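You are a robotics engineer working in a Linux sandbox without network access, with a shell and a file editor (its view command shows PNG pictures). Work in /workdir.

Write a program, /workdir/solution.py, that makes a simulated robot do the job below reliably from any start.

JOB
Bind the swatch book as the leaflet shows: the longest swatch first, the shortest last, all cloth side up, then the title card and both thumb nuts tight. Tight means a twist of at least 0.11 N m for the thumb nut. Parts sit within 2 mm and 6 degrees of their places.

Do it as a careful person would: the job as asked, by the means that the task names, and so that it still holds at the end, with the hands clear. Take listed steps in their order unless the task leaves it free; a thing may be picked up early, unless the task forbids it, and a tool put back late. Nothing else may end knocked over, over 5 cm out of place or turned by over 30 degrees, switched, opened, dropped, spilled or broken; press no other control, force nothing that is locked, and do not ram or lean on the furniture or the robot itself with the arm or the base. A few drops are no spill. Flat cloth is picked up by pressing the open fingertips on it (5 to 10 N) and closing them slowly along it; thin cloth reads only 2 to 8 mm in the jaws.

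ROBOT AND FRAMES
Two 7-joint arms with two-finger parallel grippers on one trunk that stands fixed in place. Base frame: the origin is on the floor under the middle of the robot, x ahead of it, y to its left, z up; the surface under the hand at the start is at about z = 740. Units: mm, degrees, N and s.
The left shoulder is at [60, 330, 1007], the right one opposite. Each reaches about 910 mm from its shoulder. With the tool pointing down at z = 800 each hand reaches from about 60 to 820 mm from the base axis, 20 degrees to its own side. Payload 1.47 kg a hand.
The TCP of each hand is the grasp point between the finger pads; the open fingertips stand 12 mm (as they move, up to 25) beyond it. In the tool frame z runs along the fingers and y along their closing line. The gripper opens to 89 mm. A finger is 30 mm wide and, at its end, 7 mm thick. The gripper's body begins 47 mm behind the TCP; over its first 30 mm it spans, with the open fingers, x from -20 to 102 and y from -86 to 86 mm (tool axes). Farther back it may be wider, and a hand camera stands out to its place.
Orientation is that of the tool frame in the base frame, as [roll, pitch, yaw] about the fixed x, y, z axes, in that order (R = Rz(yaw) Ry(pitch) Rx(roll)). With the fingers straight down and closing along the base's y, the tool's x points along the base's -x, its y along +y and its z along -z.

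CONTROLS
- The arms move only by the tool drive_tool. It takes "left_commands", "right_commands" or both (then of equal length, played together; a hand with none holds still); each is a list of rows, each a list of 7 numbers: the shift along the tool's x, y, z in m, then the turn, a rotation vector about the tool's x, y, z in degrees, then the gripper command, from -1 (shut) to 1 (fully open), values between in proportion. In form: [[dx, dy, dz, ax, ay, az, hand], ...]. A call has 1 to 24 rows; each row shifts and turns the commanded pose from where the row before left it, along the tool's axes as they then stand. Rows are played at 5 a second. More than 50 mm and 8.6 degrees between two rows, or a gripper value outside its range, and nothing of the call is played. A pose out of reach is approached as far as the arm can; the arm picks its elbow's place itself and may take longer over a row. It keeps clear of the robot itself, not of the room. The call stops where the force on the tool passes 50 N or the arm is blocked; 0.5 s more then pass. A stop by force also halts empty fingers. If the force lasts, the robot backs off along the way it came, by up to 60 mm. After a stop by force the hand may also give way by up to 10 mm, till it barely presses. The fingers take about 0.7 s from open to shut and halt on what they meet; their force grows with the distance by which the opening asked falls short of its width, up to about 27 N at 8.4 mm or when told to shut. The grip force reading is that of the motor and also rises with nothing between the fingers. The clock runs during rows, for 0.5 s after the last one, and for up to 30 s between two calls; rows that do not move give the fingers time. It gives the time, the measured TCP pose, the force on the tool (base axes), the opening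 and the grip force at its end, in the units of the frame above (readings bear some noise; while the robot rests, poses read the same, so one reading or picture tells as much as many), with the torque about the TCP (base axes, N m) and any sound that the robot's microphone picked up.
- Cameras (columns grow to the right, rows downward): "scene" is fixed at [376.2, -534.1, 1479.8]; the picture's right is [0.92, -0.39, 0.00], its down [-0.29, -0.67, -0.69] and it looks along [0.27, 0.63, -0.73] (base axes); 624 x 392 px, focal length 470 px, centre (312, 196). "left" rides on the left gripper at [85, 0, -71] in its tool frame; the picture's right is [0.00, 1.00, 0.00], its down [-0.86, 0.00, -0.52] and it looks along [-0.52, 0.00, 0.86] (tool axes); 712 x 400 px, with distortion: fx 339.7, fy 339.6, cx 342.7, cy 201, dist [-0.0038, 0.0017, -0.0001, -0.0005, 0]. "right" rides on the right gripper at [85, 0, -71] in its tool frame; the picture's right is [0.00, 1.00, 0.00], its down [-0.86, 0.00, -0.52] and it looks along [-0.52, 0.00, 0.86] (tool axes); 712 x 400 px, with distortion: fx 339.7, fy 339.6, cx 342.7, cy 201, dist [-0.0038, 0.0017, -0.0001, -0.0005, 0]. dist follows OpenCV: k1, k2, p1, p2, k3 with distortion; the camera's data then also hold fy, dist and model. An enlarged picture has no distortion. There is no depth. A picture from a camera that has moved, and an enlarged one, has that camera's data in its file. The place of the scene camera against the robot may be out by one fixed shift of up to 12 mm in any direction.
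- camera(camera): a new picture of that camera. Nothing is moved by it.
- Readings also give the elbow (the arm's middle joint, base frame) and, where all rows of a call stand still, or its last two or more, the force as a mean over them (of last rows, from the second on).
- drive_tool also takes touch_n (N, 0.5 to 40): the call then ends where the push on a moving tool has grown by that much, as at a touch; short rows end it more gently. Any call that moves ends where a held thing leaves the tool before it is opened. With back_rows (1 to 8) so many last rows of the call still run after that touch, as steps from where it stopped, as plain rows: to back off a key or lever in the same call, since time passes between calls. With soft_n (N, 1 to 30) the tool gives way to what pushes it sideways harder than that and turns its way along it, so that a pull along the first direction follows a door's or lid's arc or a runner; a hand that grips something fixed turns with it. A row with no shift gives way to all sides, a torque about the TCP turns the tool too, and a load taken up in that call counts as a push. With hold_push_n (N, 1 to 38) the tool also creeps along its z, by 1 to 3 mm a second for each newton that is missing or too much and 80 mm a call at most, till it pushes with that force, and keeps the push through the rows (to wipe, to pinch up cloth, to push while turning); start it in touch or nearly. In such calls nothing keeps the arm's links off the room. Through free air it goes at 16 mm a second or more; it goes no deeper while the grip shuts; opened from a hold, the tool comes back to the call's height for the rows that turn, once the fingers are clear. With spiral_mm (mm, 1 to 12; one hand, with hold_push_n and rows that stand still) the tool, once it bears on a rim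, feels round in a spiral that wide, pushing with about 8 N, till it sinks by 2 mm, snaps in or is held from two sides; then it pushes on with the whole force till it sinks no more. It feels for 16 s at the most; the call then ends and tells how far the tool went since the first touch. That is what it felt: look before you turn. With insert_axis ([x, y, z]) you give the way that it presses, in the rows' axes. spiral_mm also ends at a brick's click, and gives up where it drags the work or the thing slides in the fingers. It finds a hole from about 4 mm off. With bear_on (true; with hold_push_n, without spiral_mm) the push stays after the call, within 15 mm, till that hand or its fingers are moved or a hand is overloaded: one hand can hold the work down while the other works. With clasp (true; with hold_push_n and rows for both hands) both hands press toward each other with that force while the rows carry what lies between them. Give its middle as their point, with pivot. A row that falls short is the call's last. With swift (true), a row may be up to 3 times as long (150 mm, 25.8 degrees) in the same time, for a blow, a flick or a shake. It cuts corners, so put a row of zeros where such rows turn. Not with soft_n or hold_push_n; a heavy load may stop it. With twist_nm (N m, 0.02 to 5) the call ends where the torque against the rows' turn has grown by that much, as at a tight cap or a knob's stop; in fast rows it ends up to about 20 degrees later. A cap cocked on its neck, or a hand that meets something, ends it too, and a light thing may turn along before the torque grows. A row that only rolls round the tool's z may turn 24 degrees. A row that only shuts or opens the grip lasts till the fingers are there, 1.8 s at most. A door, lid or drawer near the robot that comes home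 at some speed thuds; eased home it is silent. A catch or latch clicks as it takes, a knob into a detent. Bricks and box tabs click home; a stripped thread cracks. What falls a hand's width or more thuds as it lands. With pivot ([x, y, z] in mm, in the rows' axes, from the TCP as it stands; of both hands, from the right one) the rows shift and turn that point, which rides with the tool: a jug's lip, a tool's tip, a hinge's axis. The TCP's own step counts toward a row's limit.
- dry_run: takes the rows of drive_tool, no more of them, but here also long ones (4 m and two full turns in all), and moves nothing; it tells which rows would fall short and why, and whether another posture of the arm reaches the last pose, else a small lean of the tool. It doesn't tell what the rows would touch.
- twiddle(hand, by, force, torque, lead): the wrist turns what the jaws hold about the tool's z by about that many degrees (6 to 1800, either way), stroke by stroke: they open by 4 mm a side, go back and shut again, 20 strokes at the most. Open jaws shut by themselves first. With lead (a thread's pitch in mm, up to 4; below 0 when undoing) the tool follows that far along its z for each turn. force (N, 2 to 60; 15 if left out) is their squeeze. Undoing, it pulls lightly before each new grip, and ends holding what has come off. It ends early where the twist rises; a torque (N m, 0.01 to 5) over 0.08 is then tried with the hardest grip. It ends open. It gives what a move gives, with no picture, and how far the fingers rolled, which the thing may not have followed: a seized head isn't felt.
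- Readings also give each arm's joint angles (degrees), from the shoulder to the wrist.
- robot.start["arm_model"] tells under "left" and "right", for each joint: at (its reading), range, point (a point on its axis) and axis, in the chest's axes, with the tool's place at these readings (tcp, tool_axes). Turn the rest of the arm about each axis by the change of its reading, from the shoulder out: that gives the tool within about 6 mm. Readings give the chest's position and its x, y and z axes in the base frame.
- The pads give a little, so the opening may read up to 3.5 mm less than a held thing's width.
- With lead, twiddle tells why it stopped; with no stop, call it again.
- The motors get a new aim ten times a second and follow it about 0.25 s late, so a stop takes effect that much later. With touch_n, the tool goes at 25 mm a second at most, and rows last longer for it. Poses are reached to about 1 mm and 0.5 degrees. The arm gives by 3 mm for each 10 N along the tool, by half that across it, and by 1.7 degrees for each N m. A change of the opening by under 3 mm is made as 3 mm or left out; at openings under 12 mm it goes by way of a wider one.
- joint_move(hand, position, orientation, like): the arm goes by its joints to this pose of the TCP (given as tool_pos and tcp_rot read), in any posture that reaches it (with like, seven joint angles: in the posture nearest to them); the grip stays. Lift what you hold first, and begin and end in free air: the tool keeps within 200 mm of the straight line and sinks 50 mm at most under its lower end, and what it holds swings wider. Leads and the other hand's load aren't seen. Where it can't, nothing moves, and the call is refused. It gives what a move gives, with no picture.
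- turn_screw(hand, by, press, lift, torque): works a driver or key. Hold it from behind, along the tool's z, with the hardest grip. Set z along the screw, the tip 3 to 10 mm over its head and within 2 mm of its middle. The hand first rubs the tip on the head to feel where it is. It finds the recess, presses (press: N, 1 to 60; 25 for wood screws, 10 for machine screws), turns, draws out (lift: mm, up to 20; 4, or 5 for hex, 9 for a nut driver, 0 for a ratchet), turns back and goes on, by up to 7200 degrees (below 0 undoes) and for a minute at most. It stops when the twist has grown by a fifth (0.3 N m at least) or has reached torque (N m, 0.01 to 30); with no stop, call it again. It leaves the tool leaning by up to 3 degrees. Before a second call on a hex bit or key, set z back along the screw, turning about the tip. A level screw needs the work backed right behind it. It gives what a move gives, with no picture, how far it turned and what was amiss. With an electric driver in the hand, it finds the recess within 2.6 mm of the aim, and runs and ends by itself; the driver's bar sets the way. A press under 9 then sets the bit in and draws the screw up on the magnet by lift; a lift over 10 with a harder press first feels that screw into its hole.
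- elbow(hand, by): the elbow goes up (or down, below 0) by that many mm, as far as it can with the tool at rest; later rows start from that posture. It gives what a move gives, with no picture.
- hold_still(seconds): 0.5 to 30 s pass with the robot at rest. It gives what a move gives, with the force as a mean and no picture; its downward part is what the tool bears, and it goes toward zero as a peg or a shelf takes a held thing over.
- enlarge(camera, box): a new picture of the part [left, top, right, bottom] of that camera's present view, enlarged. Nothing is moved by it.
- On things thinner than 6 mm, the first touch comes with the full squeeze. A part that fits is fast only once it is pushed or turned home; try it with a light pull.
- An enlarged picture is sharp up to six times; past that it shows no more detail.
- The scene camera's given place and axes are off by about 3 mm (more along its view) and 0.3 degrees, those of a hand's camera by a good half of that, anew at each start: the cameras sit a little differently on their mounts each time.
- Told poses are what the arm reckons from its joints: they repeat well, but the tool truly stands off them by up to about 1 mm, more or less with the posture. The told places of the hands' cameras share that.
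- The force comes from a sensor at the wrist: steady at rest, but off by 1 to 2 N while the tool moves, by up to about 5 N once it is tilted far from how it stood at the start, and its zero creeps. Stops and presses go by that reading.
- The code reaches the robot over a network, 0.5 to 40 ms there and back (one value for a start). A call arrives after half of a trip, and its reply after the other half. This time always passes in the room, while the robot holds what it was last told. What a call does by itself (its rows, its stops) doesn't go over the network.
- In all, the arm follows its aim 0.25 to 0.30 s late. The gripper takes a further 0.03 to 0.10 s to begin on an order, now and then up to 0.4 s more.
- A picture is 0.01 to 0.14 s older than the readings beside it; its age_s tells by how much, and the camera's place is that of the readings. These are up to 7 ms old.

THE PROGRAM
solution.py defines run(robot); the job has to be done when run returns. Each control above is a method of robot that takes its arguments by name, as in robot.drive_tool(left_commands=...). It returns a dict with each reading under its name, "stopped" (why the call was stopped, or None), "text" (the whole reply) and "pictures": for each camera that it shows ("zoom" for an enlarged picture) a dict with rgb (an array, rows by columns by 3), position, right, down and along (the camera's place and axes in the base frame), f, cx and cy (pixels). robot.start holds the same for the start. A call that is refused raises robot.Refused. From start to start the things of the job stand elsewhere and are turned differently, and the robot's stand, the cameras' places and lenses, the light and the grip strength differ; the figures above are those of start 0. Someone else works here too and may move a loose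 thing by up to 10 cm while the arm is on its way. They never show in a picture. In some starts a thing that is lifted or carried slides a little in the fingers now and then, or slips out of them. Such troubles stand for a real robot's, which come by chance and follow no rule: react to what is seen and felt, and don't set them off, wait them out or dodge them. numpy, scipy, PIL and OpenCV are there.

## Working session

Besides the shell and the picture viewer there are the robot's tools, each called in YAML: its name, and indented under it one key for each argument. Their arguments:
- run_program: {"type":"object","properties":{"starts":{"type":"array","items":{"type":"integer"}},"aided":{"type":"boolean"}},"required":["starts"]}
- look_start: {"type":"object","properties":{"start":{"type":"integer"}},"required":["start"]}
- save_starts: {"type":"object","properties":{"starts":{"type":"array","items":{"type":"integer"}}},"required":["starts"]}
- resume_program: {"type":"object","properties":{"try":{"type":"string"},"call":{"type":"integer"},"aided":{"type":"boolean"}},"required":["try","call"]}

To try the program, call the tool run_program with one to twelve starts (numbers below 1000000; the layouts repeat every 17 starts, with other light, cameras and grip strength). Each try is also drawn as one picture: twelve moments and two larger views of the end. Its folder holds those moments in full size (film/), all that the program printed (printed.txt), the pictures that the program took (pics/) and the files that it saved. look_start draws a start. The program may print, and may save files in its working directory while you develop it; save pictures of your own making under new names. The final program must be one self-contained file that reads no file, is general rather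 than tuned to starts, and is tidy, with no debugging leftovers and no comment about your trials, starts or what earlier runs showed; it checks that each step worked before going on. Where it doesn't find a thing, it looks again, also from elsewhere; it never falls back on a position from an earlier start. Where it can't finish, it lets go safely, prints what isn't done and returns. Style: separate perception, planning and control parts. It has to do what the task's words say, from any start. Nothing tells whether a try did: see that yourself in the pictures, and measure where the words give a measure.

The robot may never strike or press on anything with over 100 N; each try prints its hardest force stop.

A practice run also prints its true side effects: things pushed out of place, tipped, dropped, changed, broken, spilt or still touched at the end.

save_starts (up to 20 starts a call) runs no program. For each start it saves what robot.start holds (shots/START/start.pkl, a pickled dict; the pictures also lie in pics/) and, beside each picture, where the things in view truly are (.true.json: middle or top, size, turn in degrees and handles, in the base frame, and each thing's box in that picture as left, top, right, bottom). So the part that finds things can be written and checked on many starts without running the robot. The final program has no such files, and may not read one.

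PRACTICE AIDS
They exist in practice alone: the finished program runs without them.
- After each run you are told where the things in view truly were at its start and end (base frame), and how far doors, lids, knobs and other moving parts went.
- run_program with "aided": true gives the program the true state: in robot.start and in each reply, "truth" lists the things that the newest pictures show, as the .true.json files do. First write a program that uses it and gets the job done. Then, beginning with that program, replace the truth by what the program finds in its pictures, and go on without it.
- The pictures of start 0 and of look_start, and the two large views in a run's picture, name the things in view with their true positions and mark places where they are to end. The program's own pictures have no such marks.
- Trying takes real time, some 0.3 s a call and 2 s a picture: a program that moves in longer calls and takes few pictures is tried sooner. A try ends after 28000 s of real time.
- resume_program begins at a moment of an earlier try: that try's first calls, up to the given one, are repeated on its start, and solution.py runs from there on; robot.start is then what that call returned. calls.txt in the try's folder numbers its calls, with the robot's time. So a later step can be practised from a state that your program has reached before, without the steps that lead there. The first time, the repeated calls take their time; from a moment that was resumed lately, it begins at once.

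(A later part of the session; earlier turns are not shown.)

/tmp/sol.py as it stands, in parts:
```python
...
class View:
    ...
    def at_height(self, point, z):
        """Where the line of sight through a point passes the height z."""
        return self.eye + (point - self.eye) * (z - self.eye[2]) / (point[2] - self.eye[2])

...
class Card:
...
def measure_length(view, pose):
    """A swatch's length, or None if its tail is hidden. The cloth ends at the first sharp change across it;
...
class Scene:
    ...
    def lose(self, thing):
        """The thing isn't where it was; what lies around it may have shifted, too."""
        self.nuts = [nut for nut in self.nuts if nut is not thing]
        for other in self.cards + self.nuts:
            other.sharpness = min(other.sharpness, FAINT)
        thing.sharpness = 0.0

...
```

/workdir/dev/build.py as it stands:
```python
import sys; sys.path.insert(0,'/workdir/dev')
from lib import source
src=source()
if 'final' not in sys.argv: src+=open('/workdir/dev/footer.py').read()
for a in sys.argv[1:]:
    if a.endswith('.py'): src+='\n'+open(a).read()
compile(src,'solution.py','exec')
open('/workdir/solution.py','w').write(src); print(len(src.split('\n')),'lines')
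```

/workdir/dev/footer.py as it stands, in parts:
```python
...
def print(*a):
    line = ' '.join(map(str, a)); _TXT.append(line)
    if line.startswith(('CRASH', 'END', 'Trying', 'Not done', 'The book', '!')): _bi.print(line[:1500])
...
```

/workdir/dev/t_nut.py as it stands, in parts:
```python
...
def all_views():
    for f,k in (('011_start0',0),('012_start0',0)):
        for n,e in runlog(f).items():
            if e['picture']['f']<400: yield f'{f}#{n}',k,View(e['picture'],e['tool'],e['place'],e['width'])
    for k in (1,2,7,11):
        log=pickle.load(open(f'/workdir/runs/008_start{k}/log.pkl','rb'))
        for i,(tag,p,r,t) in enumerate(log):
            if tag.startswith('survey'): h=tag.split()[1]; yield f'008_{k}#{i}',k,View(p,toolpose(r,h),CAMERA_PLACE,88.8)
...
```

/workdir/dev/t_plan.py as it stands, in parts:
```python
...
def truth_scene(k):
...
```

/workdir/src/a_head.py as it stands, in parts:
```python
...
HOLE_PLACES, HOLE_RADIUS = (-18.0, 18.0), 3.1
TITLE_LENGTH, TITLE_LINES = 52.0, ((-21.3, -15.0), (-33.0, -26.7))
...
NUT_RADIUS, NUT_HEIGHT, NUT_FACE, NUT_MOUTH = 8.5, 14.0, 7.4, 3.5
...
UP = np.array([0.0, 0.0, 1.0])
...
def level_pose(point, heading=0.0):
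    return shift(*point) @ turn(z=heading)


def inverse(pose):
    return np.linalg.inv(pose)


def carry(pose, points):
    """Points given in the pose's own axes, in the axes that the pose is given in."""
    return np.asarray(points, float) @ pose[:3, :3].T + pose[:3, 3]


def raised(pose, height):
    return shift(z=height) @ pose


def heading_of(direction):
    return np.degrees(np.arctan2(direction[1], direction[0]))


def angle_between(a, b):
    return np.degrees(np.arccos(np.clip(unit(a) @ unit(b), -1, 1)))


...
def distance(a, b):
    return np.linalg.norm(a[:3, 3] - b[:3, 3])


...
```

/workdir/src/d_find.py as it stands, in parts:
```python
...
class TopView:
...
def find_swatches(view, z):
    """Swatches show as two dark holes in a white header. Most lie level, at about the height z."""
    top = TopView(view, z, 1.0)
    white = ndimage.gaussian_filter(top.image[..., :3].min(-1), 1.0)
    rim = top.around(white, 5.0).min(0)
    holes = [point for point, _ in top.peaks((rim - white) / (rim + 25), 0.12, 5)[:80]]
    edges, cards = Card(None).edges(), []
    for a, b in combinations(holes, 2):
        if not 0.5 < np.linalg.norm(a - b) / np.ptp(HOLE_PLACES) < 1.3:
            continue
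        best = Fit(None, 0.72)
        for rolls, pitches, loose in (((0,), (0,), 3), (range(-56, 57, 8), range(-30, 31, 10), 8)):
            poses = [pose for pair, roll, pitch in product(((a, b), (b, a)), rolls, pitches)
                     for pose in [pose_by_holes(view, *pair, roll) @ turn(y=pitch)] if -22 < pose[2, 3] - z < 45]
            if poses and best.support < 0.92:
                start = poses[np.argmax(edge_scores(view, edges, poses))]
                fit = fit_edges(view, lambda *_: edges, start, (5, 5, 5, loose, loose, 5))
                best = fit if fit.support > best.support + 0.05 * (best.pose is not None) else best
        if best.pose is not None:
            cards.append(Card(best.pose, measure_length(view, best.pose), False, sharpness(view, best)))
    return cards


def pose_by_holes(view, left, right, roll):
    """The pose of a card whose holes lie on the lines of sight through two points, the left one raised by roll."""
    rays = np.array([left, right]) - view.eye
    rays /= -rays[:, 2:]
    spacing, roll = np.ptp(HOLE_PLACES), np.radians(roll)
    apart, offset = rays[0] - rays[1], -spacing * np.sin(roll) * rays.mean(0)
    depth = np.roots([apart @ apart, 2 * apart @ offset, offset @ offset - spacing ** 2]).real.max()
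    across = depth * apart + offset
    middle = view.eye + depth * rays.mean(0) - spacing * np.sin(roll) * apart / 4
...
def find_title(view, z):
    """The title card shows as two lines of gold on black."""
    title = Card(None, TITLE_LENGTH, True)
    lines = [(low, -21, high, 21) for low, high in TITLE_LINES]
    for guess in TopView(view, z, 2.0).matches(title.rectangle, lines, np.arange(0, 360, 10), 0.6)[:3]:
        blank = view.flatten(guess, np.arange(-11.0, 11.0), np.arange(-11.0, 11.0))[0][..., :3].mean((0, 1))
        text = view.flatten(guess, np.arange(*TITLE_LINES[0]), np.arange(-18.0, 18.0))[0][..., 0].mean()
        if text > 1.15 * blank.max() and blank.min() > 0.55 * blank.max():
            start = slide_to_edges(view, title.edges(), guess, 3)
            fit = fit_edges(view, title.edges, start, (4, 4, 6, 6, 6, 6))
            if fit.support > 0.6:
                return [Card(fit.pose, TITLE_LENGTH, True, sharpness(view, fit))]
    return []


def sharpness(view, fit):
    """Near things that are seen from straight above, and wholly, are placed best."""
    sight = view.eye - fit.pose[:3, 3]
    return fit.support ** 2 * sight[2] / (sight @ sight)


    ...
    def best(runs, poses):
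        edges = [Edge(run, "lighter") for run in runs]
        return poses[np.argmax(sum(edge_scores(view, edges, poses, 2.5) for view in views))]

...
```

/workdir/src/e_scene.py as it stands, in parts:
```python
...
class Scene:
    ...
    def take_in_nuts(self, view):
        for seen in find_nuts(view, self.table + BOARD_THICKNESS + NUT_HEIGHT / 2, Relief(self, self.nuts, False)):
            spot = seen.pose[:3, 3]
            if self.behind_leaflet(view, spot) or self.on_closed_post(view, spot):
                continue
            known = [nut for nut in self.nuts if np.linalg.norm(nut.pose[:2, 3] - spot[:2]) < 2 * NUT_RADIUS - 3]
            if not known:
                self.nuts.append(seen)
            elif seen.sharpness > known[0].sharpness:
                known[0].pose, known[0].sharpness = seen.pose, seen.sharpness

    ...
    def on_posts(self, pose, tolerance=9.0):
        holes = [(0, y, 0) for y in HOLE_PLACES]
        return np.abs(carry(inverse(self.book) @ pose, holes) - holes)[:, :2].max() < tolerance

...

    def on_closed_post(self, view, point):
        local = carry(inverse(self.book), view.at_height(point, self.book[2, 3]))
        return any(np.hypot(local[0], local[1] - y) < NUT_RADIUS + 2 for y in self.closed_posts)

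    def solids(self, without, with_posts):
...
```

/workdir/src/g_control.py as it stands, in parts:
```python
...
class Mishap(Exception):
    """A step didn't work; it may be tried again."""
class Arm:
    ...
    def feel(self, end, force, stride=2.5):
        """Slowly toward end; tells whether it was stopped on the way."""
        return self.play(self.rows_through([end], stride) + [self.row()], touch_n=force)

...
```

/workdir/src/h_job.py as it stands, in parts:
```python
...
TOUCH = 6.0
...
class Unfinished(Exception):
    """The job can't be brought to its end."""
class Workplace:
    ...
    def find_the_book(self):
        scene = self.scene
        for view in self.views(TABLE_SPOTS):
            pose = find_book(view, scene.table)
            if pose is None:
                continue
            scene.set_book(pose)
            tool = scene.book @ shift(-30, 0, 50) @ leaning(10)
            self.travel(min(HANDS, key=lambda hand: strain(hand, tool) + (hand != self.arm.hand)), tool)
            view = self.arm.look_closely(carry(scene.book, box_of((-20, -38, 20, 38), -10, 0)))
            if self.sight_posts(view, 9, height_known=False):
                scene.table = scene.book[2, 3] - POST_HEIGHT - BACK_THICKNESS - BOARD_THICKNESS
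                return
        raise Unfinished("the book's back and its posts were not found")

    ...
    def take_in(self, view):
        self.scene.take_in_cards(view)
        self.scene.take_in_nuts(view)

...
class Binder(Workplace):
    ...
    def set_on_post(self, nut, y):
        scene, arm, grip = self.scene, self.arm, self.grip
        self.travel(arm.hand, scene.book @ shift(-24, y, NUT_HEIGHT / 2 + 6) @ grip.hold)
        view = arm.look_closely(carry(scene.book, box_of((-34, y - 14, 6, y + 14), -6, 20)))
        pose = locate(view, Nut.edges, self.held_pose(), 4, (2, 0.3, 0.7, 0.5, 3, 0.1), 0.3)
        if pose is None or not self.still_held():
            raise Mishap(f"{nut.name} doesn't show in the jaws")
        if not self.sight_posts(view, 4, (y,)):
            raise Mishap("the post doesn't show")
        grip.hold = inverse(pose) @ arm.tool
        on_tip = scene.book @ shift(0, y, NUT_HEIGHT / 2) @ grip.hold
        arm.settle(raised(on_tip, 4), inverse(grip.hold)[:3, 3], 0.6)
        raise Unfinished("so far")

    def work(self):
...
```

```bash
cd /workdir && python - <<'E'
import re
p='src/d_find.py'; s=open(p).read()
s=s.replace("""        if best.pose is not None:
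            cards.append(Card(best.pose, measure_length(view, best.pose), False, sharpness(view, best)))
    return cards
""","""        if best.pose is not None:
            pose = about_as_high(view, best.pose, z)
            cards.append(Card(pose, measure_length(view, pose), False, sharpness(view, best)))
    return cards


def about_as_high(view, pose, z):
    \"\"\"Distance and tilt show poorly from afar: a card that may lie level at the height z is taken to.\"\"\"
    far = (view.eye[2] - z) / 300
    if abs(pose[2, 3] - z) > 14 * far ** 2 or angle_between(pose[:3, 2], UP) > 7 * far:
        return pose
    return level_pose(view.at_height(pose[:3, 3], z), heading_of(pose[:3, 0]))
""")
s=s.replace("return [Card(fit.pose, TITLE_LENGTH, True, sharpness(view, fit))]","return [Card(about_as_high(view, fit.pose, z), TITLE_LENGTH, True, sharpness(view, fit))]")
open(p,'w').write(s)
p='src/e_scene.py'; s=open(p).read()
s=s.replace("self.on_closed_post(view, spot)","self.before_post(view, spot)")
s=s.replace('''    def on_closed_post(self, view, point):
        local = carry(inverse(self.book), view.at_height(point, self.book[2, 3]))
        return any(np.hypot(local[0], local[1] - y) < NUT_RADIUS + 2 for y in self.closed_posts)
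''','''    def before_post(self, view, point):
        """Whether the line of sight through a point passes the brass of a post, or of the nut on it."""
        heights = self.book[2, 3] + np.arange(self.stack_top, 8, 2)
        ray = carry(inverse(self.book), [view.at_height(point, z) for z in heights])
        return any(np.hypot(ray[:, 0], ray[:, 1] - y).min() < (NUT_RADIUS + 2 if y in self.closed_posts else 6)
                   for y in HOLE_PLACES)
''')
open(p,'w').write(s)
E
cat > dev/t_scene.py <<'E'
import sys,time; sys.path.insert(0,'/workdir/dev')
from lib import *; from t_plan import *; from t_nut import all_views
errs=[]
for name,k,v in all_views():
    tr=truth_scene(k); t=time.process_time()
    cs=find_swatches(v,760)+find_title(v,760); t1=time.process_time()-t
    out=[]
    for c in cs:
        m=min(tr.cards,key=lambda a:distance(a.pose,c.pose)); d=distance(m.pose,c.pose)
        if tr.on_posts(c.pose,12): out.append('posts(L%s z%.0f tilt%.0f)'%(c.length,c.pose[2,3],angle_between(c.pose[:3,2],UP))); continue
        errs.append(d)
        if d>3 or (c.length and abs(c.length-m.length)>3): out.append('%d: d%.1f z%.0f tilt%.0f L%s'%(m.length,d,c.pose[2,3],angle_between(c.pose[:3,2],UP),c.length))
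    sc=truth_scene(k); sc.nuts=[]; sc.take_in_nuts(v)
    for n in sc.nuts:
        d=min(np.linalg.norm(a.pose[:2,3]-n.pose[:2,3]) for a in tr.nuts)
        if d>5: out.append('NUT %s d%.0f'%(n.pose[:3,3]-tr.book[:3,3],d))
    print(name,'h%.0f'%(v.eye[2]-760),len(cs),len(sc.nuts),'%.1fs'%t1,out)
print(np.percentile(errs,[50,90,99,100]))
E
python dev/t_scene.py
```

```text
011_start0#6 h290 6 0 0.7s []
011_start0#10 h290 7 2 0.8s []
011_start0#12 h290 5 0 0.7s []
011_start0#14 h290 6 1 1.1s []
011_start0#16 h289 3 2 0.7s []
011_start0#18 h290 5 2 0.8s []
011_start0#20 h244 4 2 0.6s []
011_start0#22 h244 3 0 0.5s []
011_start0#24 h244 5 0 0.6s []
011_start0#26 h243 3 1 0.6s []
011_start0#28 h159 3 2 0.3s []
011_start0#43 h161 3 0 0.3s []
011_start0#69 h290 6 2 0.6s ['posts(L181.3 z760 tilt0)']
011_start0#71 h290 4 2 1.0s ['posts(LNone z760 tilt0)']
011_start0#73 h290 8 1 0.8s ['posts(LNone z770 tilt16)', 'posts(LNone z760 tilt0)']
011_start0#75 h165 3 0 0.4s []
011_start0#84 h291 8 2 0.9s ['134: d98.5 z760 tilt0 L180.3', 'posts(L50.3 z760 tilt0)']
011_start0#86 h163 4 1 0.5s ['134: d97.6 z760 tilt0 LNone']
012_start0#6 h290 6 0 0.6s []
012_start0#10 h291 7 2 0.8s []
012_start0#12 h290 5 0 0.6s []
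012_start0#14 h290 6 1 1.2s []
012_start0#16 h290 3 2 0.8s []
012_start0#18 h291 5 2 0.7s []
012_start0#20 h244 3 0 0.5s []
012_start0#22 h245 5 0 0.6s []
012_start0#24 h243 3 1 0.7s []
012_start0#26 h160 3 1 0.3s []
012_start0#41 h159 3 0 0.3s []
012_start0#53 h159 3 0 0.3s []
012_start0#66 h158 3 0 0.3s []
012_start0#80 h158 3 0 0.7s ['posts(LNone z760 tilt0)']
012_start0#89 h291 7 2 0.9s ['166: d69.0 z760 tilt0 L162.3', 'posts(L181.3 z760 tilt0)']
008_1#0 h315 1 0 0.5s []
008_1#1 h315 5 0 0.7s []
008_1#2 h326 3 0 0.6s []
008_1#3 h326 5 1 1.1s []
008_1#4 h315 7 1 0.9s []
008_1#5 h315 1 0 0.5s []
008_1#17 h316 0 0 0.5s []
008_1#18 h315 3 1 0.7s []
008_1#19 h326 3 2 0.6s ['52: d8.3 z760 tilt0 L52.0']
008_1#20 h326 5 2 1.0s ['150: d4.3 z760 tilt0 LNone']
008_1#21 h315 6 1 0.8s ['150: d3.8 z760 tilt0 L151.3', '52: d3.4 z760 tilt0 L52.0']
008_1#22 h315 0 0 0.5s []
008_2#0 h316 1 0 0.5s []
008_2#1 h316 5 0 0.7s ['166: d3.1 z760 tilt0 L164.3', '86: d3.6 z760 tilt0 LNone']
008_2#2 h327 3 1 0.6s ['118: d3.3 z760 tilt0 LNone', '70: d3.4 z760 tilt0 LNone', '166: d3.8 z760 tilt0 LNone', 'NUT [226.4  119.03  10.5 ] d585']
008_2#3 h327 5 0 0.7s ['166: d3.6 z760 tilt0 LNone', '70: d3.0 z760 tilt0 L69.3', '134: d4.0 z760 tilt0 LNone', '118: d3.8 z760 tilt0 LNone', '52: d3.5 z760 tilt0 L52.0']
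008_2#4 h316 7 1 0.8s ['134: d3.4 z760 tilt0 L133.3', 'NUT [  7.04 -27.97 -31.  ] d395']
008_2#5 h316 1 0 0.5s []
008_2#17 h315 0 1 0.4s []
008_2#18 h315 3 2 0.5s []
008_2#19 h326 3 2 0.6s []
008_2#20 h327 5 1 1.0s []
008_2#21 h316 6 2 0.8s []
008_2#22 h315 0 1 0.5s []
008_7#0 h316 0 0 0.4s []
008_7#1 h315 5 0 0.6s []
008_7#2 h326 4 0 0.5s []
008_7#3 h326 7 1 1.2s []
008_7#4 h315 8 1 0.6s []
008_7#5 h315 0 1 0.4s []
008_7#17 h315 0 1 0.4s []
008_7#18 h315 3 2 0.5s []
008_7#19 h326 2 1 0.5s ['198: d3.1 z760 tilt0 LNone', '150: d3.2 z760 tilt0 LNone']
008_7#20 h327 6 1 0.8s ['166: d3.6 z760 tilt0 LNone']
008_7#21 h316 5 2 0.5s []
008_7#22 h316 0 1 0.4s []
008_11#0 h315 1 0 0.4s []
008_11#1 h315 4 0 0.5s []
008_11#2 h326 3 0 0.8s []
008_11#3 h327 5 0 1.0s ['166: d3.2 z760 tilt0 LNone', '182: d3.3 z760 tilt0 LNone', '118: d4.2 z760 tilt0 LNone']
008_11#4 h315 7 0 0.9s ['118: d3.5 z760 tilt0 L116.3']
008_11#5 h315 1 0 0.5s []
008_11#17 h316 0 0 0.4s []
008_11#18 h316 3 1 0.5s []
008_11#19 h326 2 2 0.5s []
008_11#20 h325 4 2 0.9s []
008_11#21 h315 5 1 0.7s []
008_11#22 h315 0 0 0.5s []
[ 1.06  2.71 10.77 98.47]
```

```bash
cd /workdir && python - <<'E'
p='src/h_job.py'; s=open(p).read()
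s=s.replace('''        raise Unfinished("so far")
''','''        arm.feel(raised(on_tip, -6), TOUCH, 1.0)
        raise Unfinished("so far")
''')
s=s.replace('''        if pose is None:
            self.scene.lose(thing)
            raise Mishap(f"{thing.name} is no longer where it was")
''','''        if pose is None:
            self.scene.lose(thing)
            self.take_in(view)
            raise Mishap(f"{thing.name} is no longer where it was")
''')
open(p,'w').write(s)
E
python dev/build.py
```

```text
1550 lines
```

run_program:
  starts: [0]
  aided: true

```text
start 0: the program ran to its end; ended at 334 s after 240 calls; force stops 0; side effects: none; picture: runs/015_start0/film.png
truly, at the start (base frame, mm): red swatch middle [634.0, -68.0, 758.0], turned -88.0 degrees; green swatch middle [642.0, 426.0, 758.0], turned -91.0 degrees; cream swatch middle [640.0, 244.0, 758.0], turned -89.0 degrees; blue swatch middle [628.0, -247.0, 758.0], turned -88.0 degrees; yellow swatch middle [626.0, 25.0, 758.0], turned -91.0 degrees; purple swatch middle [624.0, 514.0, 758.0], turned -89.0 degrees; teal swatch middle [622.0, -157.0, 758.0], turned -88.0 degrees; orange swatch middle [575.0, 335.0, 758.0], turned -91.0 degrees; pink swatch middle [713.0, 334.0, 758.0], turned -89.0 degrees; title card middle [762.0, 24.0, 758.0], turned -90.0 degrees; thumb nut middle [750.0, -123.0, 756.0], turned -96.0 degrees; thumb nut middle [765.0, -22.0, 756.0], turned 91.0 degrees; book back middle [628.0, 134.0, 770.0], turned -90.0 degrees; swatch work board middle [659.0, 134.0, 748.0], turned -90.0 degrees
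truly, at the end (base frame, mm): red swatch middle [630.0, 114.0, 754.0], turned -87.0 degrees; green swatch middle [638.0, 115.0, 757.0], turned -87.0 degrees; cream swatch middle [646.0, 117.0, 760.0], turned -88.0 degrees; blue swatch middle [654.0, 117.0, 763.0], turned -88.0 degrees; yellow swatch middle [662.0, 117.0, 766.0], turned -88.0 degrees; purple swatch middle [669.0, 118.0, 769.0], turned -89.0 degrees; teal swatch middle [678.0, 117.0, 772.0], turned -88.0 degrees; orange swatch middle [686.0, 118.0, 775.0], turned -88.0 degrees; pink swatch middle [693.0, 118.0, 778.0], turned -89.0 degrees; title card middle [764.0, 9.0, 758.0], turned -89.0 degrees; thumb nut middle [753.0, -138.0, 756.0], turned -95.0 degrees; thumb nut middle [767.0, -37.0, 756.0], turned 92.0 degrees; swatch work board middle [659.0, 118.0, 748.0], turned -89.0 degrees; book back middle [629.0, 118.0, 770.0], turned -89.0 degrees; swatch book leaflet middle [932.0, 146.0, 873.0], turned -91.0 degrees
Trying again: the left hand was stopped: stopped in row 4 (left hand): the held thing left the tool; the commanded pose is now the measured one.
Trying again: the 102 mm swatch doesn't lie on the stack.
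Trying again: there is no room to take the title card.
Trying again: the title card is no longer where it was.
Trying again: the jaws missed the title card.
Trying again: the left hand was stopped: stopped in row 2 (left hand): the held thing left the tool; the commanded pose is now the measured one.
Trying again: the jaws missed the title card.
Trying again: the title card is no longer where it was.
Trying again: there is no room to take the title card.
Trying again: the title card is no longer where it was.
Not done: the title card is no longer where it was.
END 240 calls
```

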